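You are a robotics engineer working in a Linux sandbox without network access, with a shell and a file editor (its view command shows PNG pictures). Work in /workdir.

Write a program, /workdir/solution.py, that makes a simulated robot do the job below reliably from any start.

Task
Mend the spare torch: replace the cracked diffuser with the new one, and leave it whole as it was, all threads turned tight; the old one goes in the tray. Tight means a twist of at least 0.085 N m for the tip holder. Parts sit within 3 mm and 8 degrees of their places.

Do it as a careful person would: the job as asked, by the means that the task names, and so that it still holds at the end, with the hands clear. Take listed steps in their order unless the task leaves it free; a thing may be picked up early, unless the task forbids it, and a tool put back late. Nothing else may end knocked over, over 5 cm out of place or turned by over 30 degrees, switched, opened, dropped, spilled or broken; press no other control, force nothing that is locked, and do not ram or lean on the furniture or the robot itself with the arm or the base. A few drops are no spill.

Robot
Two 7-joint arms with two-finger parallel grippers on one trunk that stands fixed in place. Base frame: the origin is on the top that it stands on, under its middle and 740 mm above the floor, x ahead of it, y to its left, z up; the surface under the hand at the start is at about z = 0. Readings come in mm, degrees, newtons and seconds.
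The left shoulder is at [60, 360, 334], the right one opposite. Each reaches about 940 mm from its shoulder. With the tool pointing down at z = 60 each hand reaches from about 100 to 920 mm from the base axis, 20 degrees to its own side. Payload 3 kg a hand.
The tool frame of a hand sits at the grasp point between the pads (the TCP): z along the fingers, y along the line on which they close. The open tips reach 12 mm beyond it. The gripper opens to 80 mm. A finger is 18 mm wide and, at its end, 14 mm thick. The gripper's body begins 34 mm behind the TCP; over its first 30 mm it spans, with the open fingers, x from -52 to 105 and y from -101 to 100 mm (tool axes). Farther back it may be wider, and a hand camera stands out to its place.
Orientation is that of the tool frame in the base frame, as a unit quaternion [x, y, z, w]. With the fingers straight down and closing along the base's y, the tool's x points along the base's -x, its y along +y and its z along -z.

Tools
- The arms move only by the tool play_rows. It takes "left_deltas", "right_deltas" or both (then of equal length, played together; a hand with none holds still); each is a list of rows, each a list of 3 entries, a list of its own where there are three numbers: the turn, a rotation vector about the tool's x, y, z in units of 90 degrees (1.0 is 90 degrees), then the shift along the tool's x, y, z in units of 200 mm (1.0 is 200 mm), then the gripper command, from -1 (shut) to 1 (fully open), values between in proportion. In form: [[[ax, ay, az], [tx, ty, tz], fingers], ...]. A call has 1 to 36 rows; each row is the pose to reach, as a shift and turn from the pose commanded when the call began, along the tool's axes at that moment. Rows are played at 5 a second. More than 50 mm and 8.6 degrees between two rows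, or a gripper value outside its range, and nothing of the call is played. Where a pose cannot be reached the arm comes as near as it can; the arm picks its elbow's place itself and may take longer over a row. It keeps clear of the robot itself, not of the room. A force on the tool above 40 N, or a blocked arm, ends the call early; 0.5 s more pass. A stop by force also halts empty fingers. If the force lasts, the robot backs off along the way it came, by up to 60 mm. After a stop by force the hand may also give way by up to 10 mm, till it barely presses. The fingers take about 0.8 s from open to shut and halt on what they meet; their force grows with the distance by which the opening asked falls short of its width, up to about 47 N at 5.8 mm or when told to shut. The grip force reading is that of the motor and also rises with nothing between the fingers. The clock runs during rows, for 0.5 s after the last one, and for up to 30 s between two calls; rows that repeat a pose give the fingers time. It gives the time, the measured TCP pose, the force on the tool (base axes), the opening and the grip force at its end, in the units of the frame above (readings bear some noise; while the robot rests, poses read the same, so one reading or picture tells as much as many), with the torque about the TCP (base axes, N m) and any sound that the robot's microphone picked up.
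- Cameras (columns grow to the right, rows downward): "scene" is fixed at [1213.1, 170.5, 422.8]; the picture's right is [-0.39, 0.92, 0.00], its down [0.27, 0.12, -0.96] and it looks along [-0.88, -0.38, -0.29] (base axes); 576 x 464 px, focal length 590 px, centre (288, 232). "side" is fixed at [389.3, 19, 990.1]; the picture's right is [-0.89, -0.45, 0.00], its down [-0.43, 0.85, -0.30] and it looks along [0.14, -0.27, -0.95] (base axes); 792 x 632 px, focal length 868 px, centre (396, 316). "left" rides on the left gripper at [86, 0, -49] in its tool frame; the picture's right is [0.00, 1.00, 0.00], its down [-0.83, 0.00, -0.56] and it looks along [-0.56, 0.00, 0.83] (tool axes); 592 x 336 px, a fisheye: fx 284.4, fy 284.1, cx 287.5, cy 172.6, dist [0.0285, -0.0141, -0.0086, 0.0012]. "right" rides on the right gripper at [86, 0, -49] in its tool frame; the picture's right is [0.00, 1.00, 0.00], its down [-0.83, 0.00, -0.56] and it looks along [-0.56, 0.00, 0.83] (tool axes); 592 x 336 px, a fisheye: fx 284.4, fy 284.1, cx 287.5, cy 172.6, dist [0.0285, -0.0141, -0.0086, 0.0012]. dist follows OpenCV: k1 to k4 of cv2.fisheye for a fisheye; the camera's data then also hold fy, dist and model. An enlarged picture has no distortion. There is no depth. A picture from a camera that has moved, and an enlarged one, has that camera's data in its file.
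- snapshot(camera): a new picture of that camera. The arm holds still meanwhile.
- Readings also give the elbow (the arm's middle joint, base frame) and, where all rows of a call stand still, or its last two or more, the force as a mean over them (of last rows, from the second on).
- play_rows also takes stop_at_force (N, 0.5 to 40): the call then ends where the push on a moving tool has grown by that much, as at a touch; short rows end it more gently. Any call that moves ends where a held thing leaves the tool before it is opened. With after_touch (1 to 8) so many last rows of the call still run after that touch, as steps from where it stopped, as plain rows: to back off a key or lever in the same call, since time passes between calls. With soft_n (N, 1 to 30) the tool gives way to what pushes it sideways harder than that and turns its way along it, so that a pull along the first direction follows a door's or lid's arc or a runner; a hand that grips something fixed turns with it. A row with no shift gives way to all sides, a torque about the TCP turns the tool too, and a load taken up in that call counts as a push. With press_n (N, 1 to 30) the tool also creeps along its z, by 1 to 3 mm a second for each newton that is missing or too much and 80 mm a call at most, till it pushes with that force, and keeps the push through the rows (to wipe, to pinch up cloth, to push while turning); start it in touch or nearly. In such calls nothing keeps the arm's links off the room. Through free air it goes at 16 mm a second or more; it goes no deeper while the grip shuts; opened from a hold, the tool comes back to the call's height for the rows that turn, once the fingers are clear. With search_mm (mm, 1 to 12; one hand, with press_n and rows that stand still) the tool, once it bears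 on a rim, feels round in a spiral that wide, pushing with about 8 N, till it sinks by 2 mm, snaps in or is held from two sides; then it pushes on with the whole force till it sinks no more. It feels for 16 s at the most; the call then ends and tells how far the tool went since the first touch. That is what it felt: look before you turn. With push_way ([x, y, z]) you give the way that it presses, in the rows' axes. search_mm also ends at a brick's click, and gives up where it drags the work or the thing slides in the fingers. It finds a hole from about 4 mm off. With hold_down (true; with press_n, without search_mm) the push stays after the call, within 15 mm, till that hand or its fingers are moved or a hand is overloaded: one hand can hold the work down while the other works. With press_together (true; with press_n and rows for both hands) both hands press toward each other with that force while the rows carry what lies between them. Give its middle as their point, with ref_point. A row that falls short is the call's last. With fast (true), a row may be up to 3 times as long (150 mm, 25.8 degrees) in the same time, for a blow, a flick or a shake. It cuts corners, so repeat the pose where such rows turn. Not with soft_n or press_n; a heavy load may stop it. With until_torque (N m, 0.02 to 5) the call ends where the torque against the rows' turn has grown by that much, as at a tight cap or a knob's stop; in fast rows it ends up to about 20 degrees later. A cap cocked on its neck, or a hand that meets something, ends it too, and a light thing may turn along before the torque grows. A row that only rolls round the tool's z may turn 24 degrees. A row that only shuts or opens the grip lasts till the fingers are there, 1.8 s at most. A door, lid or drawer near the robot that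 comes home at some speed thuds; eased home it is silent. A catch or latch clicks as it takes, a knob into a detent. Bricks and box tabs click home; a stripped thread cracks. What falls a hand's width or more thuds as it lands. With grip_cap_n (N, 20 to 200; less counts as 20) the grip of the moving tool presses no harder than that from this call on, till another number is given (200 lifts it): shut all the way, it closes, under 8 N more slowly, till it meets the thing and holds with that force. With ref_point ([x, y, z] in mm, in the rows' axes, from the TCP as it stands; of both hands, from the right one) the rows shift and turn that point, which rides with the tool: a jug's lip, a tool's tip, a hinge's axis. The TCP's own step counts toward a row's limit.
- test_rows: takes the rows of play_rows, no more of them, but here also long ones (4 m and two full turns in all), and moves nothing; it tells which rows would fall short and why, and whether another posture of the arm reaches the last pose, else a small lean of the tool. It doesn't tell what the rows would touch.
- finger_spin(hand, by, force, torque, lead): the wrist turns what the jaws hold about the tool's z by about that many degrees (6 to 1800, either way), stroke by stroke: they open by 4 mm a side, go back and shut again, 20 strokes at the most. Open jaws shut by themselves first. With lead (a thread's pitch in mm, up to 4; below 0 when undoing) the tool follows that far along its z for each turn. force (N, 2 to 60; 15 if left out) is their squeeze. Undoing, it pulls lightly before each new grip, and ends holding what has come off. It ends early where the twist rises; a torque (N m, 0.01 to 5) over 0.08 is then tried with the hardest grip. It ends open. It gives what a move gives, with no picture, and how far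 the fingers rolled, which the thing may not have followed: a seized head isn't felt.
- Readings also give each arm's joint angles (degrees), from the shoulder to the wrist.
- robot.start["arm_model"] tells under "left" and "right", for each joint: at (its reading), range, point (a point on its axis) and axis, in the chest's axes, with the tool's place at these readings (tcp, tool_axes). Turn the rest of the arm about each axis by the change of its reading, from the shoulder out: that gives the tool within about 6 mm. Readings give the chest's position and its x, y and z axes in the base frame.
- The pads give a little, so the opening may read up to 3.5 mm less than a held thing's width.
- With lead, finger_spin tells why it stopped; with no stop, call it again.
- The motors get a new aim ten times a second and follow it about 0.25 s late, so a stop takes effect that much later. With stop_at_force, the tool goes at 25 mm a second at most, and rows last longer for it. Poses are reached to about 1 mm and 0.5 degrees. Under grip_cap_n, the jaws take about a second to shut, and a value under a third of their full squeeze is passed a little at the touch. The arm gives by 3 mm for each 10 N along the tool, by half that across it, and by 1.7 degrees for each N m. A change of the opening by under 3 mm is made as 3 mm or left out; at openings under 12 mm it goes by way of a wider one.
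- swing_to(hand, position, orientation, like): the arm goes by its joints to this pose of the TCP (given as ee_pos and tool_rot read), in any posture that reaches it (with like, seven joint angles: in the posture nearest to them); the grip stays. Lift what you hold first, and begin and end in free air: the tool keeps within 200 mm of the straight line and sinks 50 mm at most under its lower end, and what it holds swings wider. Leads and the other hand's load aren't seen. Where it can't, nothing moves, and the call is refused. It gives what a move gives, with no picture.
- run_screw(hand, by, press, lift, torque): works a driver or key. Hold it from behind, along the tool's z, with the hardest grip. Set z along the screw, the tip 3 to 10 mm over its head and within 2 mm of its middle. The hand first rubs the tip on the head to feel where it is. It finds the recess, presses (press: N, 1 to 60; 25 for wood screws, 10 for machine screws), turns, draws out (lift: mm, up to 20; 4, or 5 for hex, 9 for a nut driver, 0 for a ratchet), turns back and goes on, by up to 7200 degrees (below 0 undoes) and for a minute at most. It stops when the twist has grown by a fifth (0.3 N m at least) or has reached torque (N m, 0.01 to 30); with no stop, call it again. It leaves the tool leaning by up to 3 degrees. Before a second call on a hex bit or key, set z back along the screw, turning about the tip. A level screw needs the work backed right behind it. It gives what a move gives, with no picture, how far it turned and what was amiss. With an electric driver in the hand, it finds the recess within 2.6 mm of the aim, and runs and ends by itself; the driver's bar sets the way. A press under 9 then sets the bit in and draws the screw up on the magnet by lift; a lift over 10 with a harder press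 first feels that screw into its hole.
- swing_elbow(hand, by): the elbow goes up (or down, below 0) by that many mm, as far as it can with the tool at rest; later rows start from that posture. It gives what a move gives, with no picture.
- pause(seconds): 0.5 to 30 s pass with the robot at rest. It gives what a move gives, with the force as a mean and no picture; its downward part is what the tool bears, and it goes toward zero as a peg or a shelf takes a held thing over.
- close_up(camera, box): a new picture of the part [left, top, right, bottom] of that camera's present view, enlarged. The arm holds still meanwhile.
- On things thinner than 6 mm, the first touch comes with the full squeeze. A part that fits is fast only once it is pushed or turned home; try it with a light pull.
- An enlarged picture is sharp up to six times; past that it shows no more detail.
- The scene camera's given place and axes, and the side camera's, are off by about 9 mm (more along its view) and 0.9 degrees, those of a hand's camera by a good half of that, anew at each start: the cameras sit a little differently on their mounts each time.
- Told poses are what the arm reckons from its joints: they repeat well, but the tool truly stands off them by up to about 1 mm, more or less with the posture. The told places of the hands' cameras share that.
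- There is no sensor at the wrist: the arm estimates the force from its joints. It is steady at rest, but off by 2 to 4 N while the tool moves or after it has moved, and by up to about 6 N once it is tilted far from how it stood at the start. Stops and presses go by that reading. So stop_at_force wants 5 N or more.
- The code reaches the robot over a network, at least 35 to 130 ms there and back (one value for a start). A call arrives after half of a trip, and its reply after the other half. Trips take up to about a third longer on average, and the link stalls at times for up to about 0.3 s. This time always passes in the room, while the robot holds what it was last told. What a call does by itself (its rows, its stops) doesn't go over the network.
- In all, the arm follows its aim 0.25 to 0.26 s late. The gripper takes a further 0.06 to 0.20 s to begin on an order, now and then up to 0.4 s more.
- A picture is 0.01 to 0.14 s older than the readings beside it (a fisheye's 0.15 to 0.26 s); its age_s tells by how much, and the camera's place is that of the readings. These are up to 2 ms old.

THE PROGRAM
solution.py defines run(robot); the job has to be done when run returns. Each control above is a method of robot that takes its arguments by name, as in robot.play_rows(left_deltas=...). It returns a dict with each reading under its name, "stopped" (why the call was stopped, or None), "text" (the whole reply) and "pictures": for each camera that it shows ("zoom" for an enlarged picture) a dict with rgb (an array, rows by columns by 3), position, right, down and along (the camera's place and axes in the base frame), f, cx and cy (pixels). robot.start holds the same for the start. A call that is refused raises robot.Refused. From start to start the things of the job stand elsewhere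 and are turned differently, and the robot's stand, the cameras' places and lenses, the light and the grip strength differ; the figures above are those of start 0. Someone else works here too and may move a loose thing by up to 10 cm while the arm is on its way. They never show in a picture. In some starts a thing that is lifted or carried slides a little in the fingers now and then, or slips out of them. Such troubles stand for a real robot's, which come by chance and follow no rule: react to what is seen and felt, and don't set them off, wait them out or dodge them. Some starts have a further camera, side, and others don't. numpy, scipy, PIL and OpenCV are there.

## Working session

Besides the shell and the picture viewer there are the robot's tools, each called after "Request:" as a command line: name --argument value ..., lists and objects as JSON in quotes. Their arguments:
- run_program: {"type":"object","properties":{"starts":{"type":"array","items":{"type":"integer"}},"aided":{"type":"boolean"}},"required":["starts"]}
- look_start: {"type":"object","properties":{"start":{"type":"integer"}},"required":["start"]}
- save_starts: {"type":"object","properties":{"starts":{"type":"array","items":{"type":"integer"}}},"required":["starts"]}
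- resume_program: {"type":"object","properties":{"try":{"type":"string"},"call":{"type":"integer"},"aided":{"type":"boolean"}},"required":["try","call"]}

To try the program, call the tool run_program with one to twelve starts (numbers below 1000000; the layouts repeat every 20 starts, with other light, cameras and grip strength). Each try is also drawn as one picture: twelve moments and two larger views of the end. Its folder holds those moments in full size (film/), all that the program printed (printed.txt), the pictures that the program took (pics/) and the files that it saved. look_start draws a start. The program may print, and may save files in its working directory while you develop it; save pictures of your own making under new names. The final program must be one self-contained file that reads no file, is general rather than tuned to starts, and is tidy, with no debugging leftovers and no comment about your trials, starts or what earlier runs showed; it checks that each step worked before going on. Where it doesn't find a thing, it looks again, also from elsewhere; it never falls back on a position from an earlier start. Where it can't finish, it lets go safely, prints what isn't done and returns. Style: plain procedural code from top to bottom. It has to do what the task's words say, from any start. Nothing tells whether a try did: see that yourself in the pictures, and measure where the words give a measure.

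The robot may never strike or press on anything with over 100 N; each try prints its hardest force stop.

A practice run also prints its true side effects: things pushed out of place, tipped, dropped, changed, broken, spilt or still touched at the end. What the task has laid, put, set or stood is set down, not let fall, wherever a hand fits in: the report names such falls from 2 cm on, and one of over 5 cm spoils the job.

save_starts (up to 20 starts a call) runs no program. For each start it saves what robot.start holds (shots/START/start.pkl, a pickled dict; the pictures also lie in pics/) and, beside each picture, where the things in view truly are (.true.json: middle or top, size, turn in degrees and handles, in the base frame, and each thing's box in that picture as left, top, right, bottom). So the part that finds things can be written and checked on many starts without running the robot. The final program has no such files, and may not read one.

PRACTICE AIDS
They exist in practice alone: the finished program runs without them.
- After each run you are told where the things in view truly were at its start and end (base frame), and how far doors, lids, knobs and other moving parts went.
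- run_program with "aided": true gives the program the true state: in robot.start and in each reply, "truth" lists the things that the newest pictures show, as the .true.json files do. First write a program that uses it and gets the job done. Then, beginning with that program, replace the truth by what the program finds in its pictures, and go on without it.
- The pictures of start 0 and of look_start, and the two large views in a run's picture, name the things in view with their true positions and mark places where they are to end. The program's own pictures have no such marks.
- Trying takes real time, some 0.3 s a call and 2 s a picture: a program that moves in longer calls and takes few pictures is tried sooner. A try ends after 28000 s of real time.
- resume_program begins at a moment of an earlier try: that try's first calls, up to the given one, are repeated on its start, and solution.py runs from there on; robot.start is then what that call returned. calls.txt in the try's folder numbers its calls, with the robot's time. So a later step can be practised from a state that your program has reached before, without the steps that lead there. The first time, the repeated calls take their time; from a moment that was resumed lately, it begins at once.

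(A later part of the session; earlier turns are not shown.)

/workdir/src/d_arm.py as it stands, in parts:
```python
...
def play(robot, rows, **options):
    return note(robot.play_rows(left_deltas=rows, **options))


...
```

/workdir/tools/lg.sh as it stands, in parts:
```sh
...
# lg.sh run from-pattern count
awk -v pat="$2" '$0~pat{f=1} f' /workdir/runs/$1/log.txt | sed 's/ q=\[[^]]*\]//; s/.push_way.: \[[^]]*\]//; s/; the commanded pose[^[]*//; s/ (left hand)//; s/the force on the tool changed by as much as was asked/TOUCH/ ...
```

```bash
cd /workdir; for s in 30 17; do echo "=== $s"; grep -n "DROP\|slid\|left the tool\|leaves\|thud\|< in hand\|^> \(insert\|set_down\|pick_up\|rake\|recover\)" runs/026_start$s/log.txt | sed 's/ q=\[[^]]*\]//; s/play_rows //; s/ Tz=[^ ]*//; s/F=\[[^]]*\]//' | cut -c1-215 | head -64; done
```

```text
=== 30
36:> pick_up ['nozzle'] t=62.8 call=38
44:< in hand [-0.52 -0.03 58.59] lean 0.3 moved 0.6
45:> set_down [] t=76.5 call=45
46:  PRACTICE DROP of nozzle call 1 row 1/6
47:  #46 t=82.6 p=[424.8, -50.4, 223.1] yaw=-95.8 z=[ 0.23 -0.26]  o=0.0 g=32.6   ['heard: thud']
48:> recover [] t=82.6 call=46
69:> pick_up ['nozzle'] t=123.1 call=62
76:> recover [] t=152.1 call=68
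88:> pick_up ['nozzle'] t=166.2 call=78
95:> recover [] t=199.3 call=84
107:> pick_up ['nozzle'] t=214.0 call=94
118:< in hand [32.23  0.14 -8.68] lean -115.3 moved 1.2
119:> insert [] t=244.7 call=104
120:> recover [] t=244.7 call=104
121:  #106 t=252.3 p=[388.8, -88.4, 74.2] yaw=-42.6 z=[ 14.34 -13.22]  o=0.0 g=32.8  stopped in row 7 (left hand): the held thing left the tool; the commanded pose is now the measured one 
143:> pick_up ['nozzle'] t=300.5 call=126
153:< in hand [34.3   0.29 -3.56] lean -100.1 moved 2.8
154:> insert [] t=330.9 call=135
155:> recover [] t=330.9 call=135
160:< in hand [34.28  0.29 -3.54] lean -100.1 moved 0.0
161:> insert [] t=338.9 call=139
162:> recover [] t=338.9 call=139
167:< in hand [34.45  0.28 -3.65] lean -100.1 moved 0.2
168:> set_down [] t=346.8 call=143
175:< in hand [34.34  0.25 -3.54] lean -100.1 moved 0.2
190:> pick_up ['nozzle'] t=383.1 call=159
200:< in hand [-33.27  -0.06   0.48] lean 89.8 moved 1.6
201:> insert [] t=412.5 call=168
202:> recover [] t=412.5 call=168
206:< in hand [-33.31  -0.07   0.5 ] lean 89.8 moved 0.0
207:> insert [] t=420.1 call=172
208:> recover [] t=420.1 call=172
212:< in hand [-33.3   -0.09   0.47] lean 89.8 moved 0.0
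213:> set_down [] t=426.5 call=176
214:  #177 t=433.7 p=[349.3, -71.7, 100.6] yaw=-49.2 z=[-0.36  0.04]  o=0.0 g=32.4  stopped in row 18 (left hand): the held thing left the tool; the commanded pose is now the measured one 
215:> recover [] t=433.7 call=177
227:> pick_up ['nozzle'] t=448.9 call=187
238:< in hand [-45.69  -0.39  19.32] lean 70.4 moved 1.2
239:> insert [] t=479.2 call=197
246:< in hand [-46.02  -0.35  19.57] lean 70.4 moved 0.4
254:< in hand [-45.94  -0.3   19.55] lean 70.4 moved 0.1
291:> pick_up ['nozzle'] t=554.9 call=236
299:< in hand [-0.96 -0.07 58.89] lean 0.2 moved 0.6
300:> set_down [] t=568.8 call=243
301:  PRACTICE DROP of nozzle call 1 row 0/6
302:  #244 t=574.5 p=[450.3, -44.2, 223.5] yaw=-93.5 z=[0.25 0.07]  o=0.0 g=32.6   ['heard: thud']
303:> recover [] t=574.5 call=244
331:> pick_up ['nozzle'] t=629.9 call=268
342:< in hand [-45.63  -0.33  20.33] lean 69.5 moved 1.0
343:> insert [] t=660.6 call=278
345:  #280 t=667.1 p=[303.4, -64.4, 140.9] yaw=-46.5 z=[ 13.51 -14.28]  o=0.0 g=32.0  stopped in row 6 (left hand): the held thing left the tool; the commanded pose is now the measured one 
346:> recover [] t=667.1 call=280
358:> pick_up ['nozzle'] t=682.5 call=290
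369:< in hand [-45.85  -0.12  18.56] lean 71.3 moved 2.3
370:> insert [] t=713.5 call=300
377:< in hand [-45.94  -0.21  18.7 ] lean 71.3 moved 0.2
384:< in hand [-45.88  -0.1   18.84] lean 71.3 moved 0.2
424:> pick_up ['nozzle'] t=791.7 call=339
432:< in hand [ 1.9   0.36 58.06] lean -1.6 moved 0.9
433:> set_down [] t=808.0 call=346
434:  PRACTICE DROP of nozzle call 1 row 5/6
435:  #347 t=814.8 p=[347.9, -68.3, 222.1] yaw=-104.6 z=[ 0.3 -0.2]  o=0.0 g=32.8   ['heard: thud, thud, thud']
436:> recover [] t=814.8 call=347
=== 17
36:> pick_up ['nozzle'] t=63.0 call=38
44:< in hand [ 0.05  0.   59.06] lean 0.1 moved 0.1
45:> set_down [] t=76.7 call=45
46:  PRACTICE DROP of nozzle call 1 row 4/5
47:  #46 t=83.4 p=[322.0, -143.9, 223.4] yaw=-105.4 z=[0.02 0.16]  o=0.0 g=31.8   ['heard: thud']
48:> recover [] t=83.4 call=46
69:> pick_up ['nozzle'] t=124.3 call=62
81:< in hand [42.32  0.06 27.23] lean -60.4 moved 1.4
82:> insert [] t=158.2 call=73
88:< in hand [42.23 -0.13 27.39] lean -60.4 moved 0.3
94:< in hand [42.23 -0.14 27.49] lean -60.4 moved 0.1
130:> pick_up ['nozzle'] t=223.2 call=111
138:< in hand [-0.38 -0.07 58.98] lean 0.1 moved 0.3
139:> set_down [] t=237.0 call=118
141:  PRACTICE DROP of nozzle call 2 row 3/8
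142:  #120 t=245.2 p=[322.5, -144.1, 144.7] yaw=-104.7 z=[0.25 0.05]  o=0.0 g=36.6   ['heard: thud']
143:> recover [] t=245.2 call=120
164:> pick_up ['nozzle'] t=284.4 call=136
171:  #144 t=317.7 p=[272.9, -159.7, 44.0] yaw=-111.5 z=[ 7.45 18.33]  o=0.0 g=36.3  stopped in row 6 (left hand): the held thing left the tool; the commanded pose is now the measured one 
172:> recover [] t=317.7 call=144
184:> pick_up ['nozzle'] t=333.0 call=154
195:< in hand [45.55 -0.27 20.34] lean -68.7 moved 0.5
196:> insert [] t=365.1 call=164
203:< in hand [45.39 -0.34 20.63] lean -68.8 moved 0.3
210:< in hand [45.32 -0.29 20.56] lean -68.8 moved 0.1
249:> pick_up ['nozzle'] t=438.0 call=202
257:< in hand [ 1.07  0.09 58.61] lean -1.3 moved 0.9
258:> set_down [] t=454.8 call=209
259:  PRACTICE DROP of nozzle call 1 row 1/5
260:  #210 t=460.8 p=[373.2, -117.8, 223.8] yaw=-97.5 z=[-0.25 -0.06]  o=0.0 g=36.0   ['heard: thud']
261:> recover [] t=460.8 call=210
292:> pick_up ['nozzle'] t=534.7 call=237
303:< in hand [-59.59  -0.32  24.26] lean 70.4 moved 0.4
304:> insert [] t=565.8 call=247
312:< in hand [-59.7   -0.3   24.32] lean 70.4 moved 0.1
319:< in hand [-57.64  -0.13  68.55] lean 44.9 moved 44.3
320:> recover [] t=596.4 call=258
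325:< in hand [-70.88  -0.11  49.79] lean 60.8 moved 23.0
326:> insert [] t=603.3 call=262
333:< in hand [-70.95  -0.18  50.08] lean 60.8 moved 0.3
341:< in hand [-39.9   -0.69  50.78] lean 44.6 moved 31.1
368:> pick_up ['nozzle'] t=700.4 call=297
378:< in hand [16.31 -0.32 56.57] lean -15.1 moved 1.7
379:> insert [] t=733.3 call=307
385:< in hand [16.35 -0.34 56.25] lean -15.1 moved 0.3
392:< in hand [16.55  0.17 55.98] lean -15.1 moved 0.6
409:> pick_up ['nozzle'] t=780.1 call=328
417:< in hand [ 0.28  0.53 59.43] lean -0.6 moved 0.6
418:> set_down [] t=796.3 call=335
419:  PRACTICE DROP of nozzle call 1 row 0/5
420:  #336 t=801.8 p=[399.0, -103.5, 223.2] yaw=-93.8 z=[-0.08 -0.08]  o=0.0 g=36.5   ['heard: thud']
421:> recover [] t=801.8 call=336
449:> pick_up ['nozzle'] t=856.0 call=360
461:< in hand [36.57 -0.01 35.58] lean -48.8 moved 1.0
462:> insert [] t=891.8 call=371
468:< in hand [36.42 -0.12 35.92] lean -48.8 moved 0.4
474:< in hand [36.46 -0.06 35.93] lean -48.8 moved 0.1
```

```bash
cd /workdir; f(){ sed -n "$2p" runs/026_start$1/log.txt | grep -v fit | sed 's/ q=\[[^]]*\]//; s/play_rows //; s/ Tz=[^ ]*//' | cut -c1-200; echo; }; f 30 111,121; f 30 194,214; f 30 335,345; f 17 166,171; f 17 313,341
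```

```text
  #100 t=241.4 p=[389.2, -88.0, 15.1] yaw=-42.4 z=[ 14.32 -13.06] F=[1.0, -1.1, 1.5] o=43.0 g=0.0 {'stop_at_force': 7}  
  #101 t=242.8 p=[388.9, -88.5, 15.3] yaw=-42.6 z=[ 14.78 -13.04] F=[0.8, -0.2, 1.2] o=24.3 g=42.6 {'grip_cap_n': 200}  
  #102 t=244.7 p=[388.8, -88.2, 43.9] yaw=-42.6 z=[ 14.44 -13.61] F=[-0.6, 0.5, -1.9] o=24.3 g=41.6   
> look_in_hand [] t=244.7 call=102
< in hand [32.23  0.14 -8.68] lean -115.3 moved 1.2
> insert [] t=244.7 call=104
> recover [] t=244.7 call=104
  #106 t=252.3 p=[388.8, -88.4, 74.2] yaw=-42.6 z=[ 14.34 -13.22] F=[-0.8, -0.4, -1.4] o=0.0 g=32.8  stopped in row 7 (left hand): the held thing left the tool; the commanded pose is now the measured 

  #164 t=409.4 p=[356.2, -63.9, 13.3] yaw=59.2 z=[ 0.01 -0.26] F=[-0.9, -0.7, -0.6] o=43.2 g=0.0 {'stop_at_force': 7}  
  #165 t=410.7 p=[356.2, -63.8, 13.2] yaw=59.2 z=[0.04 0.16] F=[-1.2, -0.8, -1.0] o=24.0 g=42.1 {'grip_cap_n': 200}  
  #166 t=412.5 p=[356.3, -63.8, 41.4] yaw=59.2 z=[0.04 0.16] F=[-0.3, -0.7, -1.3] o=24.0 g=41.1   
> look_in_hand [] t=412.5 call=166
< in hand [-33.27  -0.06   0.48] lean 89.8 moved 1.6
> insert [] t=412.5 call=168
> recover [] t=412.5 call=168
  #170 t=420.1 p=[356.0, -63.5, 70.7] yaw=59.2 z=[0.04 0.16] F=[-0.5, -1.1, -1.9] o=24.0 g=42.1   
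> look_in_hand [] t=420.1 call=170
< in hand [-33.31  -0.07   0.5 ] lean 89.8 moved 0.0
> insert [] t=420.1 call=172
> recover [] t=420.1 call=172
  #174 t=426.5 p=[356.6, -63.1, 101.0] yaw=59.2 z=[ 0.07 -0.36] F=[-1.5, -1.2, -2.2] o=24.0 g=42.4   
> look_in_hand [] t=426.5 call=174
< in hand [-33.3   -0.09   0.47] lean 89.8 moved 0.0
> set_down [] t=426.5 call=176
  #177 t=433.7 p=[349.3, -71.7, 100.6] yaw=-49.2 z=[-0.36  0.04] F=[0.0, -1.2, 0.0] o=0.0 g=32.4  stopped in row 18 (left hand): the held thing left the tool; the commanded pose is now the measured on

  #274 t=657.4 p=[303.7, -63.9, 15.6] yaw=-46.3 z=[ 13.86 -14.05] F=[-1.4, -1.3, 0.2] o=43.0 g=0.1 {'stop_at_force': 7}  
  #275 t=658.8 p=[303.6, -63.9, 15.6] yaw=-46.3 z=[ 13.86 -14.05] F=[-1.6, -1.4, 0.3] o=24.1 g=42.0 {'grip_cap_n': 200}  
  #276 t=660.6 p=[304.3, -64.5, 43.6] yaw=-46.5 z=[ 13.28 -14.29] F=[-1.6, -0.9, -0.4] o=24.1 g=42.3   
> look_in_hand [] t=660.6 call=276
< in hand [-45.63  -0.33  20.33] lean 69.5 moved 1.0
> insert [] t=660.6 call=278
  test every row is in reach
  #280 t=667.1 p=[303.4, -64.4, 140.9] yaw=-46.5 z=[ 13.51 -14.28] F=[0.4, -2.0, -0.4] o=0.0 g=32.0  stopped in row 6 (left hand): the held thing left the tool; the commanded pose is now the measured 

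  #138 t=307.2 p=[272.9, -159.7, 165.5] yaw=-111.0 z=[ 6.64 18.64] F=[0.2, 0.1, 0.4] o=79.9 g=0.1   
  #139 t=309.0 p=[274.1, -159.9, 65.5] yaw=-111.5 z=[ 7.19 18.14] F=[0.2, -0.2, -0.5] o=79.9 g=0.0   
  #142 t=314.0 p=[273.0, -159.7, 15.9] yaw=-111.5 z=[ 7.19 18.14] F=[0.9, 0.3, 0.3] o=79.9 g=0.0 {'stop_at_force': 7}  
  #143 t=315.6 p=[273.0, -159.8, 16.1] yaw=-111.5 z=[ 7.09 18.08] F=[0.8, 0.0, 1.0] o=23.8 g=46.8 {'grip_cap_n': 200}  
  #144 t=317.7 p=[272.9, -159.7, 44.0] yaw=-111.5 z=[ 7.45 18.33] F=[1.0, -0.4, 0.3] o=0.0 g=36.3  stopped in row 6 (left hand): the held thing left the tool; the commanded pose is now the measured on

  #254 t=586.1 p=[427.2, -88.8, 206.4] yaw=15.4 z=[-52.02 -14.37] F=[-0.6, -0.3, -0.4] o=24.5 g=47.3   
  #255 t=592.1 p=[426.7, -88.8, 155.0] yaw=15.4 z=[-52.02 -14.37] F=[-1.0, 0.0, -1.0] o=24.5 g=47.0 {'stop_at_force': 7}  
  #256 t=596.4 p=[427.6, -88.8, 124.9] yaw=15.0 z=[-52.2  -13.87] F=[-2.0, 0.1, 0.0] o=24.5 g=47.0 {'stop_at_force': 7} stopped in row 18 (left hand): the force on the tool changed by as much as was a
> look_in_hand [] t=596.4 call=256
< in hand [-57.64  -0.13  68.55] lean 44.9 moved 44.3
> recover [] t=596.4 call=258
  #260 t=603.3 p=[427.9, -89.1, 155.4] yaw=14.6 z=[-52.18 -13.71] F=[-1.2, 0.1, -0.6] o=24.5 g=47.0   
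> look_in_hand [] t=603.3 call=260
< in hand [-70.88  -0.11  49.79] lean 60.8 moved 23.0
> insert [] t=603.3 call=262
  test every row is in reach
  #264 t=609.8 p=[428.6, -89.1, 249.6] yaw=14.6 z=[-52.26 -13.6 ] F=[-0.5, -0.6, -0.9] o=24.5 g=47.1   
  #265 t=611.0 p=[433.1, -87.5, 251.3] yaw=15.1 z=[-48.28 -12.92] F=[-1.0, -1.2, -0.7] o=24.5 g=46.6   
> look_in_hand [] t=611.0 call=265
< in hand [-70.95  -0.18  50.08] lean 60.8 moved 0.3
  #268 t=616.7 p=[432.8, -87.7, 227.9] yaw=15.1 z=[-48.28 -12.92] F=[-1.0, -1.0, 0.5] o=24.5 g=46.3   
  #269 t=622.7 p=[435.1, -87.4, 176.7] yaw=15.1 z=[-48.22 -13.34] F=[3.5, -0.5, 1.4] o=24.5 g=47.5 {'stop_at_force': 7}  
  #270 t=625.7 p=[436.3, -85.8, 159.1] yaw=15.4 z=[-48.08 -13.17] F=[1.8, -0.1, -0.8] o=24.1 g=46.9 {'stop_at_force': 7} stopped in row 12 (left hand): the force on the tool changed by as much as was 
  #271 t=636.1 p=[447.9, -79.7, 93.6] yaw=14.8 z=[-49.28 -13.15] F=[-2.1, 2.4, 9.5] o=24.1 g=46.3 {'press_n': 8, 'search_mm': 4, 'push_way': [-0.8699216429181562, -0.003774822911394707, 0.493175512261
> look_in_hand [] t=636.1 call=271
< in hand [-39.9   -0.69  50.78] lean 44.6 moved 31.1
```

```bash
cd /workdir; ls; ls tools src; wc -l src/*.py; cat tools/build.sh
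```

```text
__pycache__
clean.py
pics
runs
shots
solution.py
src
src_bak024
start0
tools
src:
a_head.py
b_fit.py
c_map.py
d_arm.py
e_look.py
f_job.py

tools:
aided1.py
aided2.py
base.py
build.sh
dev_tail.py
ed.py
exp3.py
fal.py
fallback_018.py
lg.sh
mc.py
mc2.py
mc3.py
mc4.py
mont.py
mounts.pkl
off.py
pm.py
reg.py
rp.py
x_cycle.py
x_drag.py
x_drop.py
x_leaf.py
x_p.py
x_test.py
   57 src/a_head.py
  226 src/b_fit.py
   92 src/c_map.py
  187 src/d_arm.py
  212 src/e_look.py
  407 src/f_job.py
 1181 total
#!/bin/bash
cd /workdir; cat src/a_head.py src/b_fit.py <(printf '\n\n') src/c_map.py src/d_arm.py src/e_look.py src/f_job.py > clean.py
if [ "$1" = clean ]; then cp clean.py solution.py; else cat clean.py tools/dev_tail.py "$@" > solution.py; fi
python -m py_compile solution.py && wc -l clean.py
```

```bash
cd /workdir; cat src/a_head.py src/b_fit.py
```

```text
"""Replaces the cracked diffuser of the spare torch, with the left arm and its hand camera.

Lengths are in mm, angles in degrees. A part's pose is (foot, frame): the middle of its bottom
face, and its axes with z from foot to top. The hand's attitude is (yaw, tilt): it points down at
tilt 0, and a positive tilt raises the camera's side.
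"""
import functools
import itertools

import cv2
import numpy as np
from scipy.optimize import least_squares
from scipy.spatial.transform import Rotation

# seat: the foot's height on the torch; rest: the same before it is screwed or pushed home;
# over: the top of what it goes over; grips: where it is held above its foot, first standing, then lying.
PARTS = {
    'nozzle': {'name': 'gas nozzle', 'length': 84, 'radius': 12.5, 'colour': 'copper',
               'seat': 54, 'rest': 59, 'over': 136, 'grips': (59, 50, 34, 64), 'squeeze': 200},
    'holder': {'name': 'tip holder', 'length': 40, 'radius': 8, 'colour': 'copper',
               'seat': 96, 'rest': 101, 'over': 104, 'grips': (14, 11.5), 'squeeze': 200},
    'old': {'name': 'cracked diffuser', 'length': 24, 'radius': 9, 'colour': 'brown',
            'seat': 72, 'rest': 72, 'over': 104, 'grips': (21, 12), 'squeeze': 30},
    'new': {'name': 'new diffuser', 'length': 24, 'radius': 9, 'colour': 'white',
            'seat': 72, 'rest': 72, 'over': 104, 'grips': (21, 13), 'squeeze': 30},
}
PARTS['mouth'] = PARTS['nozzle']
THREAD_LEAD = 1.25
PLATE_SIZE, PLATE_TOP = np.array([160, 75]), 10
CLAMP_SIZE, CLAMP_TOP = np.array([140, 46]), 40
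TRAY_SIZE, TRAY_FLOOR, TRAY_TOP = np.array([110, 85]), 4, 24

# The hand camera's nominal place and axes (right, down, along), and the hand's boxes, in tool axes.
CAMERA_PLACE = np.array([86., 0, -49])
CAMERA_AXES = np.array([[0, 1, 0], [-0.8276, 0, -0.5613], [-0.5613, 0, 0.8276]]).T
HAND_BOXES = [((-26, 26), (-101, 101), (-65, -34)), ((-33, 33), (-103, 103), (-105, -65)),
              ((-52, -26), (-17, 17), (-64, -34)), ((62, 105), (-22, 22), (-80, -34)),
              ((26, 62), (-10, 10), (-80, -60)), ((-50, 50), (-50, 50), (-275, -105))]

SHOULDER, REACH = np.array([60., 360.]), 785
CELL = 2.0
GRID = np.stack(np.meshgrid(np.arange(100, 1000, CELL), np.arange(-550, 450, CELL), indexing='ij'), -1)
UP = np.array([0., 0., 1.])
FAIR_MATCH, CLEAR_MATCH = 0.55, 0.64

arm = {}    # the left hand: its last readings, the opening asked, what it holds and how
world = {}  # the camera's correction, the table's map and the last known pose of each thing


class Setback(Exception):
    """A step did not go as planned; the job goes on from what is seen next."""


class Unfinished(Exception):
    """The job cannot be carried on."""


def unit(v):
    return v / np.maximum(np.linalg.norm(v, axis=-1, keepdims=True), 1e-9)


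def turn(degrees):
    """Rotation matrices from rotation vectors given in degrees."""
    return Rotation.from_rotvec(np.radians(degrees)).as_matrix()


def project(view, points):
    """Pixel positions of points given in the base frame."""
    x, y, z = np.moveaxis((points - view['eye']) @ view['axes'], -1, 0)
    if view['dist'] is None:
        scale = 1 / np.maximum(z, 1e-3)
    else:
        radius = np.hypot(x, y) + 1e-9
        angle = np.minimum(np.arctan2(radius, z), 1.4)
        scale = angle * np.polyval([*view['dist'][::-1], 1], angle ** 2) / radius
    return np.stack([x * scale, y * scale], -1) * view['focal'] + view['centre']


def sample(image, pixels):
    """Interpolated image values at the pixels, and which of these lie in the picture."""
    height, width = image.shape[:2]
    flat = pixels.reshape(-1, 2).astype(np.float32)
    padded = np.resize(flat, (len(flat) // 1024 + 1, 1024, 2))
    values = cv2.remap(image, padded, None, cv2.INTER_LINEAR, borderMode=cv2.BORDER_REPLICATE)
    values = values.reshape(-1, *image.shape[2:])[:len(flat)]
    inside = ((pixels >= 1) & (pixels <= [width - 2, height - 2])).all(-1)
    return values.reshape(pixels.shape[:-1] + image.shape[2:]), inside


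def ramp(value, low, high):
    return np.clip((value - low) / (high - low), 0, 1)


def colour_map(rgb, colour):
    """How much each pixel looks like the named colour, from 0 to 1."""
    r, g, b = np.moveaxis(np.log(cv2.GaussianBlur(rgb.astype(np.float32), (0, 0), 0.8) + 3), -1, 0)
    if colour == 'mat':
        return ramp(g - np.maximum(r, b), 0.05, 0.13) * ramp(g - b, 0.75, 0.6)
    if colour == 'blue':
        return ramp(b - r, 0.25, 0.4) * ramp(b - g, 0.0, 0.1)
    red = ramp(r - g, 0.7, 0.9) * ramp(g - b, 0.45, 0.3)
    if colour == 'red':
        return red
    if colour == 'copper':
        return ramp(r - b, 0.3, 0.6) * ramp(g - b, 0.1, 0.3) * ramp(r - g, -0.25, -0.1) * (1 - red)
    if colour == 'brown':
        return ramp(r - g, -0.02, 0.08) * ramp(r - g, 0.6, 0.45) * ramp(g, 4.8, 4.5)
    neutral = ramp(abs(r - g), 0.18, 0.1) * ramp(abs(b - g), 0.28, 0.18)
    return neutral * (ramp(g, 4.8, 5.0) if colour == 'paper' else ramp(g, 3.8, 4.15))


def round_part(profile, bores, hexagon=(0, 0)):
    """Edge samples of a turned part: its flanks, its rims and the edges of a hexagonal foot.

    profile holds (height, radius) from the bottom up, bores the bore radii of the bottom and
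    top faces (None: no such face), hexagon the foot's height and half its width across flats.
    A fixed edge is a point, its tangent, its outward way and the normals of its two faces.
    """
    up = np.array([0., 0., 1.])
    flanks, fixed = [], []
    hex_height, half = hexagon
    for (h0, r0), (h1, r1) in zip(profile, profile[1:]):
        for share in (np.arange(int((h1 - h0) / 1.5)) + 0.5) / max(int((h1 - h0) / 1.5), 1):
            flanks += [(h0 + share * (h1 - h0), r0 + share * (r1 - r0), (r1 - r0) / (h1 - h0), side)
                       for side in (-1, 1)]
    for (height, radius), bore, face in zip((profile[0], profile[-1]), bores, (-up, up)):
        for angle in np.linspace(0, 360, 0 if bore is None else int(4 * radius), endpoint=False):
            out, along = turn(angle * up)[:, :2].T
            fixed.append((radius * out + height * up, along, out + face, out, face))
            if bore:
                fixed.append((bore * out + height * up, along, face - out, face, face))
    for angle in range(30, 390, 60) if hex_height else ():
        out, along = turn(angle * up)[:, :2].T
        beside = turn((angle + 60) * up)[:, 0]
        for share in np.linspace(0.12, 0.88, 6):
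            spot = half * (out + (2 * share - 1) * along / 3 ** 0.5)
            fixed.append((spot, along, out - up, out, -up))
            fixed.append((spot + hex_height * up, along, out + up, out, out))
            fixed.append((half * (out + along / 3 ** 0.5) + share * hex_height * up, up,
                          out + beside, out, beside))
    return {'flanks': np.array(flanks).T, 'fixed': np.array(fixed).transpose(1, 0, 2)}


def outline(part, feet, frames, eye, every=1):
    """Edge points (every so many), their outward normals and their visibility for many poses of a part."""
    eyes = np.einsum('nij,ni->nj', frames, eye - feet)
    height, radius, slope, side = SHAPES[part]['flanks'][:, ::every | 1]
    cosine = (radius + slope * (eyes[:, 2:] - height)) / (np.hypot(eyes[:, :1], eyes[:, 1:2]) + 1e-6)
    angle = np.arctan2(eyes[:, 1:2], eyes[:, :1]) + side * np.arccos(np.clip(cosine, -1, 1))
    x, y, one = np.cos(angle), np.sin(angle), np.ones_like(angle)
    spots, tangents, outward, face_a, face_b = SHAPES[part]['fixed'][:, ::every | 1]
    rays = eyes[:, None] - spots
    across = np.cross(tangents, rays)
    across *= np.sign((across * outward).sum(-1, keepdims=True))
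    points = np.concatenate([np.stack([radius * x, radius * y, height * one], -1), spots + 0 * rays], 1)
    normals = unit(np.concatenate([np.stack([x, y, -slope * one], -1), across], 1))
    facing = np.maximum((unit(rays) * face_a).sum(-1), (unit(rays) * face_b).sum(-1)) > 0.03
    back = frames.transpose(0, 2, 1)
    return points @ back + feet[:, None], normals @ back, np.concatenate([abs(cosine) < 0.95, facing], 1)


def nearest_on_axis(pose, point):
    foot, frame = pose
    return foot + (point - foot) @ frame[:, 2] * frame[:, 2]


def displaced(pose, pivot, steps):
    """The pose after each step: shifts along the part's own axes, and turns about the pivot."""
    foot, frame = pose
    pivot = nearest_on_axis(pose, pivot)
    frames = frame @ turn(steps[:, 3:])
    slide = (foot - pivot) @ frame[:, 2] + steps[:, 2:3]
    return pivot + steps[:, :2] @ frame[:, :2].T + slide * frames[:, :, 2], frames


def smoothed(view, part, blur):
    """Log colours, blurred by so many mm, with the nearness of the part's colour as a fourth channel."""
    scale = view['pixels_per_mm']
    likeness = cv2.GaussianBlur(colour_map(view['rgb'], PARTS[part]['colour']), (0, 0), 0.3 * scale)
    likeness = cv2.dilate(likeness, cv2.getStructuringElement(cv2.MORPH_ELLIPSE, (2 * int(scale) + 3,) * 2))
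    layers = np.dstack([np.log(view['rgb'].astype(np.float32) + 20), likeness])
    return cv2.GaussianBlur(layers, (0, 0), max(blur * scale, 0.6))


def edge_support(inner, outer):
    contrast = np.linalg.norm(inner[..., :3] - outer[..., :3], axis=-1)
    return contrast / (contrast + 0.15) * (0.15 + 0.85 * inner[..., 3])


def pose_scores(part, view, feet, frames, spacing):
    """How well each pose's outline lies on the picture's edges, on a grid of poses that far apart."""
    image, scores = smoothed(view, part, 0.4 * spacing), []
    for chunk in np.array_split(np.arange(len(feet)), len(feet) // 1500 + 1):
        points, normals, visible = outline(part, feet[chunk], frames[chunk], view['eye'], int(spacing ** 2 / 2))
        inner, inside = sample(image, project(view, points - spacing / 1.5 * normals))
        outer, _ = sample(image, project(view, points + spacing / 1.5 * normals))
        scores.append(((edge_support(inner, outer) - 0.2) * visible * inside).sum(1))
    return np.concatenate(scores)


def coarse_poses(part, view, pose, pivot, spans, count=14):
    """The best distinct poses on a grid within the spans (three shifts, three turns)."""
    pitch = np.array([1.5] * 3 + [min(8, 300 / PARTS[part]['length'])] * 3)
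    ranges = [np.arange(-(span // gap), span // gap + 1) * gap for span, gap in zip(spans, pitch)]
    steps = np.array(list(itertools.product(*ranges)))
    ranked = steps[np.argsort(-pose_scores(part, view, *displaced(pose, pivot, steps), 1.5))]
    best = [np.zeros(6)]
    while len(ranked) and len(best) < count:
        best.append(ranked[0])
        ranked = ranked[abs((ranked - ranked[0]) / pitch).max(1) > 2.5]
    feet, frames = displaced(pose, pivot, np.array(best))
    return list(zip(feet, frames))


def fallen_pose(part, views, spot, floor):
    """The rough pose of a part that lies or leans near the spot."""
    length, radius = PARTS[part]['length'], PARTS[part]['radius']
    spacing = 1.5 + length / 35
    shifts = np.arange(-10, 11) * spacing
    x, y, heading, rise = np.array(list(itertools.product(shifts, shifts, range(0, 360, 9), (0, 9, 18, 30, 45, 60)))).T
    frames = turn(heading[:, None] * UP) @ turn((90 - rise)[:, None] * [0, 1, 0])
    heights = floor + radius * np.cos(np.radians(rise)) + length / 2 * np.sin(np.radians(rise))
    feet = np.stack([spot[0] + x, spot[1] + y, heights], 1) - length / 2 * frames[:, :, 2]
    best = sum(pose_scores(part, view, feet, frames, spacing) for view in views).argmax()
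    return feet[best], frames[best]


def edge_offsets(part, view, image, pose, reach):
    """For each visible edge point: its index, normal, distance to the picture's edge, and strength."""
    points, normals, visible = (a[0] for a in outline(part, pose[0][None], pose[1][None], view['eye']))
    offsets = np.arange(-reach - 0.3, reach + 0.31, 0.05)
    lines = points[:, None] + offsets[:, None] * normals[:, None]
    tangents = unit(np.cross(normals, view['eye'] - points))[:, None]
    values, inside = sample(image, project(view, np.array([lines + d * tangents for d in (-.5, -.25, 0, .25, .5)])))
    values, inside = values.mean(0), inside.all(0)
    offsets = offsets[6:-6]
    slope = np.linalg.norm(values[:, 8:-4, :3] - values[:, 4:-8, :3], axis=-1)
    support = edge_support(values[:, :-12], values[:, 12:])
    best = np.argmax(slope * (0.15 + values[:, :-12, 3]) * (1 - 0.5 * (offsets / reach) ** 2), 1)
    index = np.flatnonzero(visible & inside.all(1))
    return index, points[index], normals[index], offsets[best[index]], support[index, best[index]]


def refine_pose(part, views, images, pose, pivot, freedom):
    """Draws the model's edges onto the pictures' edges. Gives the pose and the share that matched.

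    Flanks that a pose hides by pointing at the camera count as doubtful, so that hiding them does not pay.
    """
    for reach in (1.6, 1.6, 1.2, 0.8, 0.5, 0.5):
        found = [edge_offsets(part, view, image, pose, reach)[1:] for view, image in zip(views, images)]
        points, normals, offsets, support = (np.concatenate(column) for column in zip(*found))
        if len(points) < 20:
            return pose, 0.0
        levers = np.radians(np.cross(points - nearest_on_axis(pose, pivot), normals))
        slopes = np.hstack([normals @ pose[1], levers @ pose[1]]) * freedom
        step, weights = np.zeros(6), support
        for _ in range(6):
            step = np.linalg.solve(slopes.T * weights @ slopes + 0.02 * np.eye(6), slopes.T * weights @ offsets)
            misses = offsets - slopes @ step
            weights = support / (1 + (misses / (0.25 * reach)) ** 2)
        feet, frames = displaced(pose, pivot, (step * freedom)[None])
        pose = feet[0], frames[0]
    flanks = SHAPES[part]['flanks'].shape[1]
    end_on = sum((~outline(part, feet, frames, view['eye'])[2][0, :flanks]).sum() for view in views)
    matched = ramp(abs(misses), 0.35, 0.05) * ramp(support, 0.1, 0.3)
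    return pose, float((matched.sum() + 0.4 * end_on) / (len(matched) + end_on))


def fit_part(part, views, pose, pivot, spans, freedom):
    """Searches round the pose in the first view, then refines in all. Gives pose and match."""
    images = [smoothed(view, part, 0.1) for view in views]
    fits = [refine_pose(part, views, images, start, pivot, np.array(freedom, float))
            for start in coarse_poses(part, views[0], pose, pivot, spans)]
    return max(fits, key=lambda fit: fit[1])


SHAPES = {
    'nozzle': round_part([(0, 12.5), (60, 12.5), (84, 10)], (11, 8)),
    'mouth': round_part([(82, 10.2), (84, 10)], (None, 8)),
    'holder': round_part([(18, 4), (33, 4), (40, 2.2)], (None, 0), hexagon=(12, 7)),
    'old': round_part([(0, 9), (24, 9)], (4.5, 4.5)),
    'new': round_part([(0, 9), (24, 9)], (4.5, 4.5)),
}
```

```bash
cd /workdir; cat src/c_map.py src/d_arm.py
```

```text
def top_view(view, colour, height):
    """A picture's likeness to a colour, laid onto the grid at that height."""
    points = np.dstack([GRID, np.full(GRID.shape[:2], height)])
    values, inside = sample(colour_map(view['rgb'], colour), project(view, points))
    return values * inside * (unit(points - view['eye']) @ view['axes'][:, 2] > 0.4)


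def disc(radius):
    return cv2.getStructuringElement(cv2.MORPH_ELLIPSE, (2 * int(radius / CELL) + 1,) * 2)


def distance_to(mask):
    return CELL * cv2.distanceTransform((~mask).astype(np.uint8), cv2.DIST_L2, 5)


def patches(likeness, bridge, smallest, largest):
    """Masks of the connected patches with an area (mm2) in the given range."""
    mask = cv2.morphologyEx((likeness > 0.5).astype(np.uint8), cv2.MORPH_CLOSE, disc(bridge))
    _, labels, stats, _ = cv2.connectedComponentsWithStats(mask)
    areas = stats[:, cv2.CC_STAT_AREA] * CELL ** 2
    return [labels == k for k in range(1, len(areas)) if smallest <= areas[k] <= largest]


def mat_around(mask, mat):
    """The share of mat in a band round the patch."""
    mask = mask.astype(np.uint8)
    return mat[cv2.dilate(mask, disc(14)) > cv2.dilate(mask, disc(6))].mean()


def bounding_box(mask):
    """Middle, unit axes (the long one first) and sizes of the smallest rectangle round a patch."""
    middle, sizes, angle = cv2.minAreaRect(GRID[mask].astype(np.float32))
    axes = turn([0, 0, angle])[:2, :2].T
    order = np.argsort(sizes)[::-1]
    return np.array(middle), axes[order], np.array(sizes)[order]


def within(box, points, margin=0):
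    middle, axes, sizes = box
    return (abs((points - middle) @ axes.T) <= sizes / 2 + margin).all(-1)


def find_box(view, colour, height, sizes):
    """The patch of that colour and size which lies on the mat, or None."""
    mat, found = top_view(view, 'mat', height), []
    for mask in patches(top_view(view, colour, height), 16, 0.5 * np.prod(sizes), 1.6 * np.prod(sizes)):
        box = bounding_box(mask)
        found.append((mat_around(mask, mat) - abs(np.log(box[2] / sizes)).sum(), box))
    score, box = max(found, key=lambda entry: entry[0], default=(0, None))
    return box if score > 0.1 else None


def find_torch(view):
    """The blue plate's box and the place of the copper nozzle above it, or None."""
    plate = find_box(view, 'blue', PLATE_TOP, PLATE_SIZE)
    if plate is None:
        return None
    heights = PARTS['nozzle']['seat'] + np.linspace(0, PARTS['nozzle']['length'], 8)
    copper = np.mean([top_view(view, 'copper', height) for height in heights], 0)
    copper = cv2.GaussianBlur(copper, (0, 0), 8 / CELL) * within(plate, GRID, 5)
    return (plate, GRID.reshape(-1, 2)[copper.argmax()]) if copper.max() > 0.4 else None


def part_candidates(view, part, near):
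    """Patches that may be the part, each as (rank, spot on the table), the likeliest first."""
    area = 2 * PARTS[part]['radius'] * PARTS[part]['length']
    mat, found = top_view(view, 'mat', 0), []
    for mask in patches(top_view(view, PARTS[part]['colour'], 0), 3, 0.2 * area, 3.5 * area):
        spot = GRID[mask].mean(0)
        spot += (view['eye'][:2] - spot) * PARTS[part]['length'] / 3 / view['eye'][2]
        found.append((np.linalg.norm(spot - near) + 400 * (1 - mat_around(mask, mat)), spot))
    return sorted(found, key=lambda entry: entry[0])


def map_table(views, plate, torch, tray):
    """The free mat, and how high the things on the table may be, the tray and loose parts aside.

    A thing is taken to rise steeply from the edge that faces the torch, as a propped-up leaflet does.
    """
    free = (np.max([top_view(view, 'mat', 0) for view in views], 0) > 0.5).astype(np.uint8)
    free = cv2.morphologyEx(cv2.morphologyEx(free, cv2.MORPH_OPEN, disc(4)), cv2.MORPH_CLOSE, disc(4))
    free = max(patches(free, 0, 0, np.inf), key=np.sum)
    paper = np.min([top_view(view, 'paper', 0) for view in views], 0) > 0.5
    paper = cv2.morphologyEx(paper.astype(np.uint8), cv2.MORPH_OPEN, disc(8)) > 0
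    taken = ~free & (within(bounding_box(free), GRID, -12) | paper) & ~within(tray, GRID, 12)
    taken = np.any(patches(taken, 0, 900, np.inf), 0)
    taken = (taken & ~within(plate, GRID, 8)).T.astype(np.float32)
    rays = [sample(taken, (GRID + d * unit(torch - GRID) - GRID[0, 0]) / CELL)[0] > 0.5 for d in range(0, 170, 4)]
    heights = rays[0] * (4 + 1.6 * 4 * np.cumprod(rays, 0).sum(0))
    heights[within(plate, GRID, 2)] = PLATE_TOP
    heights[within((torch + 60 * unit(plate[0] - torch), plate[1], CLAMP_SIZE), GRID)] = CLAMP_TOP
    return free, heights.astype(np.float32)


def attitude(yaw, tilt=0):
    return turn(yaw * UP) @ np.diag([-1., 1, -1]) @ turn([0, tilt, 0])


def note(reply):
    """Takes the readings from a reply, and notices when the held part has gone."""
    frame = Rotation.from_quat(reply['left_tool_rot']).as_matrix()
    joints = reply['left_joint angles']
    rough = joints[6] - joints[0] - joints[2]
    yaw = np.degrees(np.arctan2(-frame[0, 1], frame[1, 1]))
    arm.update(place=np.array(reply['left_ee_pos'], float), frame=frame, gap=reply['left_opening'],
               yaw=rough + (yaw - rough + 180) % 360 - 180,
               tilt=np.degrees(np.arctan2(frame[2, 0], -frame[2, 2])))
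    arm['snapped'] |= 'snap' in reply['text']
    if arm['holds'] and arm['gap'] < 3:
        part, arm['holds'] = arm['holds'], None
        world['poses'][part] = (arm['place'] * [1, 1, 0], np.eye(3))
        raise Setback(f"the {PARTS[part]['name']} slipped out of the fingers")
    return reply


def row(rotation=(0, 0, 0), shift=(0, 0, 0)):
    return [[float(a) / 90 for a in rotation], [float(a) / 200 for a in shift], arm['opening'] / 40 - 1]


def play(robot, rows, **options):
    return note(robot.play_rows(left_deltas=rows, **options))


def set_fingers(robot, opening, **options):
    arm['opening'] = float(min(opening, 80))
    play(robot, [row()] * 2, **options)


def path_rows(place, yaw, tilt, shares):
    """Rows that go these shares of the way from the hand's pose to the given one."""
    rows = []
    for share in shares:
        frame = attitude(arm['yaw'] + share * (yaw - arm['yaw']), arm['tilt'] + share * (tilt - arm['tilt']))
        rotation = Rotation.from_matrix(arm['frame'].T @ frame).as_rotvec(degrees=True)
        rows.append(row(rotation, share * (place - arm['place']) @ arm['frame']))
    return rows


def move(robot, place, yaw=None, tilt=None, step=30, **options):
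    """Goes straight to the pose. With stop_at_force it tells whether a touch ended the move."""
    yaw = arm['yaw'] if yaw is None else yaw
    tilt = arm['tilt asked'] = arm['tilt asked'] if tilt is None else tilt
    while True:
        count = int(max(np.linalg.norm(place - arm['place']) / step,
                        (abs(yaw - arm['yaw']) + abs(tilt - arm['tilt'])) / 6.5)) + 1
        shares = np.arange(1, min(count, 26) + 1) / count
        before = arm['place'], arm['yaw'], arm['tilt']
        reply = play(robot, path_rows(place, yaw, tilt, [*shares, shares[-1]]), **options)
        if reply['stopped'] and 'stop_at_force' in options:
            return True
        if 'out of reach' in reply['text']:
            play(robot, path_rows(*before, shares / shares[-1]))
            arm['tilt asked'] = before[2]
            raise Setback('the arm cannot reach there')
        if reply['stopped'] or np.linalg.norm(before[0] + shares[-1] * (place - before[0]) - arm['place']) > 10:
            raise Setback('the hand did not get where it was sent')
        if count <= 26:
            return False


def lower(robot, place, beyond, step):
    """Feels its way down to so far beyond the place, and tells how far above the place it ended."""
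    move(robot, place - beyond * UP, step=step, stop_at_force=7)
    if arm['place'][2] > place[2] + 4:
        move(robot, arm['place'] + 6 * UP)
        move(robot, place - beyond * UP, step=2, stop_at_force=8)
    return arm['place'][2] - place[2]


def reachable(robot, place, yaw, tilt):
    """Whether a leaning hand gets to the pose without folding the wrist; one that points straight down does."""
    if abs(tilt) < 12:
        return True
    if attitude(yaw, tilt)[:2, 2] @ unit(place[:2] - SHOULDER) > 0.45:
        return False
    rows = path_rows(place, yaw, tilt, np.linspace(0.1, 1, 10))
    return 'fall short' not in robot.test_rows(left_deltas=rows)['text']


def box_points(box, gap):
    """Points on the faces of a box."""
    ranges = [np.linspace(low, high, int((high - low) / gap) + 2) for low, high in box]
    points = np.array(list(itertools.product(*ranges)))
    return points[((points == points.min(0)) | (points == points.max(0))).any(1)]


@functools.cache
def hand_points(opening):
    half = opening / 2
    finger = np.vstack([box_points(((-9, 9), (half, half + 14), (-10, 12)), 6),
                        box_points(((-10, 10), (half + 10, half + 30), (-34, -16)), 8)])
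    return np.vstack([finger, finger * [1, -1, 1]] + [box_points(box, 10) for box in HAND_BOXES])


def obstacles(without=None, torch=True):
    """Height maps of all that is in the way, widened by 0, 4, ... 20 mm."""
    heights = world['heights'].copy()
    if world['tray'] is not None:
        heights[within(world['tray'], GRID)] = TRAY_TOP
        heights[within(world['tray'], GRID, -5)] = TRAY_FLOOR
    posts = [(world['torch'], 14, PARTS['holder']['over'])] if torch else []
    for part, pose in world['poses'].items():
        if pose is not None and part not in (without, arm['holds']) and (torch or not on_torch(pose)):
            radius, axis = PARTS[part]['radius'], pose[1][:, 2]
            for point in pose[0] + np.linspace(0, PARTS[part]['length'], 6)[:, None] * axis:
                posts.append((point[:2], radius + 1, point[2] + radius * np.hypot(*axis[:2])))
    for spot, radius, top in posts:
        near = np.linalg.norm(GRID - spot, axis=-1) <= radius
        heights[near] = np.maximum(heights[near], top)
    return np.array([cv2.dilate(heights + (heights > 0) * np.float32(margin / 2), disc(margin))
                     for margin in range(0, 21, 4)])


def clearance(maps, points):
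    """How far (up to 20 mm) the points keep from the obstacles; below 0, how deep they cut in."""
    i, j = np.clip(((points[:, :2] - GRID[0, 0]) / CELL).round().astype(int), 0, np.array(GRID.shape[:2]) - 1).T
    depths = (maps[:, i, j] - points[:, 2]).max(1)
    return -depths[0] if depths[0] > 0 else 4.0 * ((depths <= 0).sum() - 1)


def yaw_choices(place, first=0, every=15):
    """The yaws first + n * every that the wrist can take above this place, the easiest first."""
    middle = np.degrees(np.arctan2(place[1] - SHOULDER[1], place[0] - SHOULDER[0]))
    yaws = first % every + np.arange(-360, 360, every)
    return sorted(yaws[abs(yaws - middle) <= 145], key=lambda yaw: abs(yaw + 90))


def travel(robot, place, yaw, tilt=0):
    """Goes up, across and down to the pose, as high as the things on the way ask for."""
    maps, points = obstacles(), hand_points(arm['gap'])
    if arm['holds']:
        foot, frame = arm['grip']
        size = (-PARTS[arm['holds']]['radius'], PARTS[arm['holds']]['radius'])
        points = np.vstack([points, foot + box_points((size, size, (-22, 20)), 8) @ frame.T])
    start = arm['place']
    for height in np.arange(max(start[2], place[2]), 520, 10):
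        sweep = [points @ attitude(arm['yaw'] + share * (yaw - arm['yaw']),
                                   arm['tilt'] + share * (tilt - arm['tilt'])).T
                 + [*(start + share * (place - start))[:2], height] for share in np.linspace(0, 1, 25)]
        if clearance(maps, np.vstack(sweep)) >= 8:
            break
    if height > start[2] + 3:
        move(robot, np.array([*start[:2], height]), step=20)
    move(robot, np.array([*place[:2], height]), yaw, tilt)
    if clearance(maps, points @ attitude(yaw, tilt).T + place) < 4:
        if move(robot, place, yaw, tilt, step=4, stop_at_force=8):
            raise Setback('the hand met something on its way down')
    elif height > place[2] + 1:
        move(robot, place, yaw, tilt, step=20)


def as_view(picture):
    """A picture with its camera's place and axes, corrected for how the camera really sits."""
    axes = np.array([picture['right'], picture['down'], picture['along']], float).T
    tool, mount = axes @ CAMERA_AXES.T, world['mount']
    return {'rgb': picture['rgb'], 'tool': tool, 'axes': turn(tool @ mount[3:]) @ axes,
            'eye': arm['place'] + tool @ (CAMERA_PLACE + mount[:3]),
            'focal': np.array([picture['f'], picture.get('fy', picture['f'])]),
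            'centre': np.array([picture['cx'], picture['cy']]),
            'dist': picture['dist'] if picture.get('model') == 'fisheye' else None}


def snapshot(robot):
    note(robot.pause(seconds=0.5))
    return as_view(robot.snapshot(camera='left')['pictures']['left'])


def close_up(robot, point, reach):
    """An enlarged picture of what lies within reach of the point."""
    note(robot.pause(seconds=0.5))
    right, down, along = (arm['frame'] @ CAMERA_AXES).T
    wide = as_view({**robot.start['pictures']['left'], 'right': right, 'down': down, 'along': along})
    half = wide['focal'][0] * reach / np.linalg.norm(point - wide['eye'])
    size = np.array(wide['rgb'].shape[1::-1])
    middle = np.clip(project(wide, point), 10, size - 10)
    box = [*np.maximum(middle - half, 0), *np.minimum(middle + half, size)]
    view = as_view(robot.close_up(camera='left', box=[float(edge) for edge in box])['pictures']['zoom'])
    view['pixels_per_mm'] = view['focal'][0] / ((point - view['eye']) @ view['axes'][:, 2])
    return view
```

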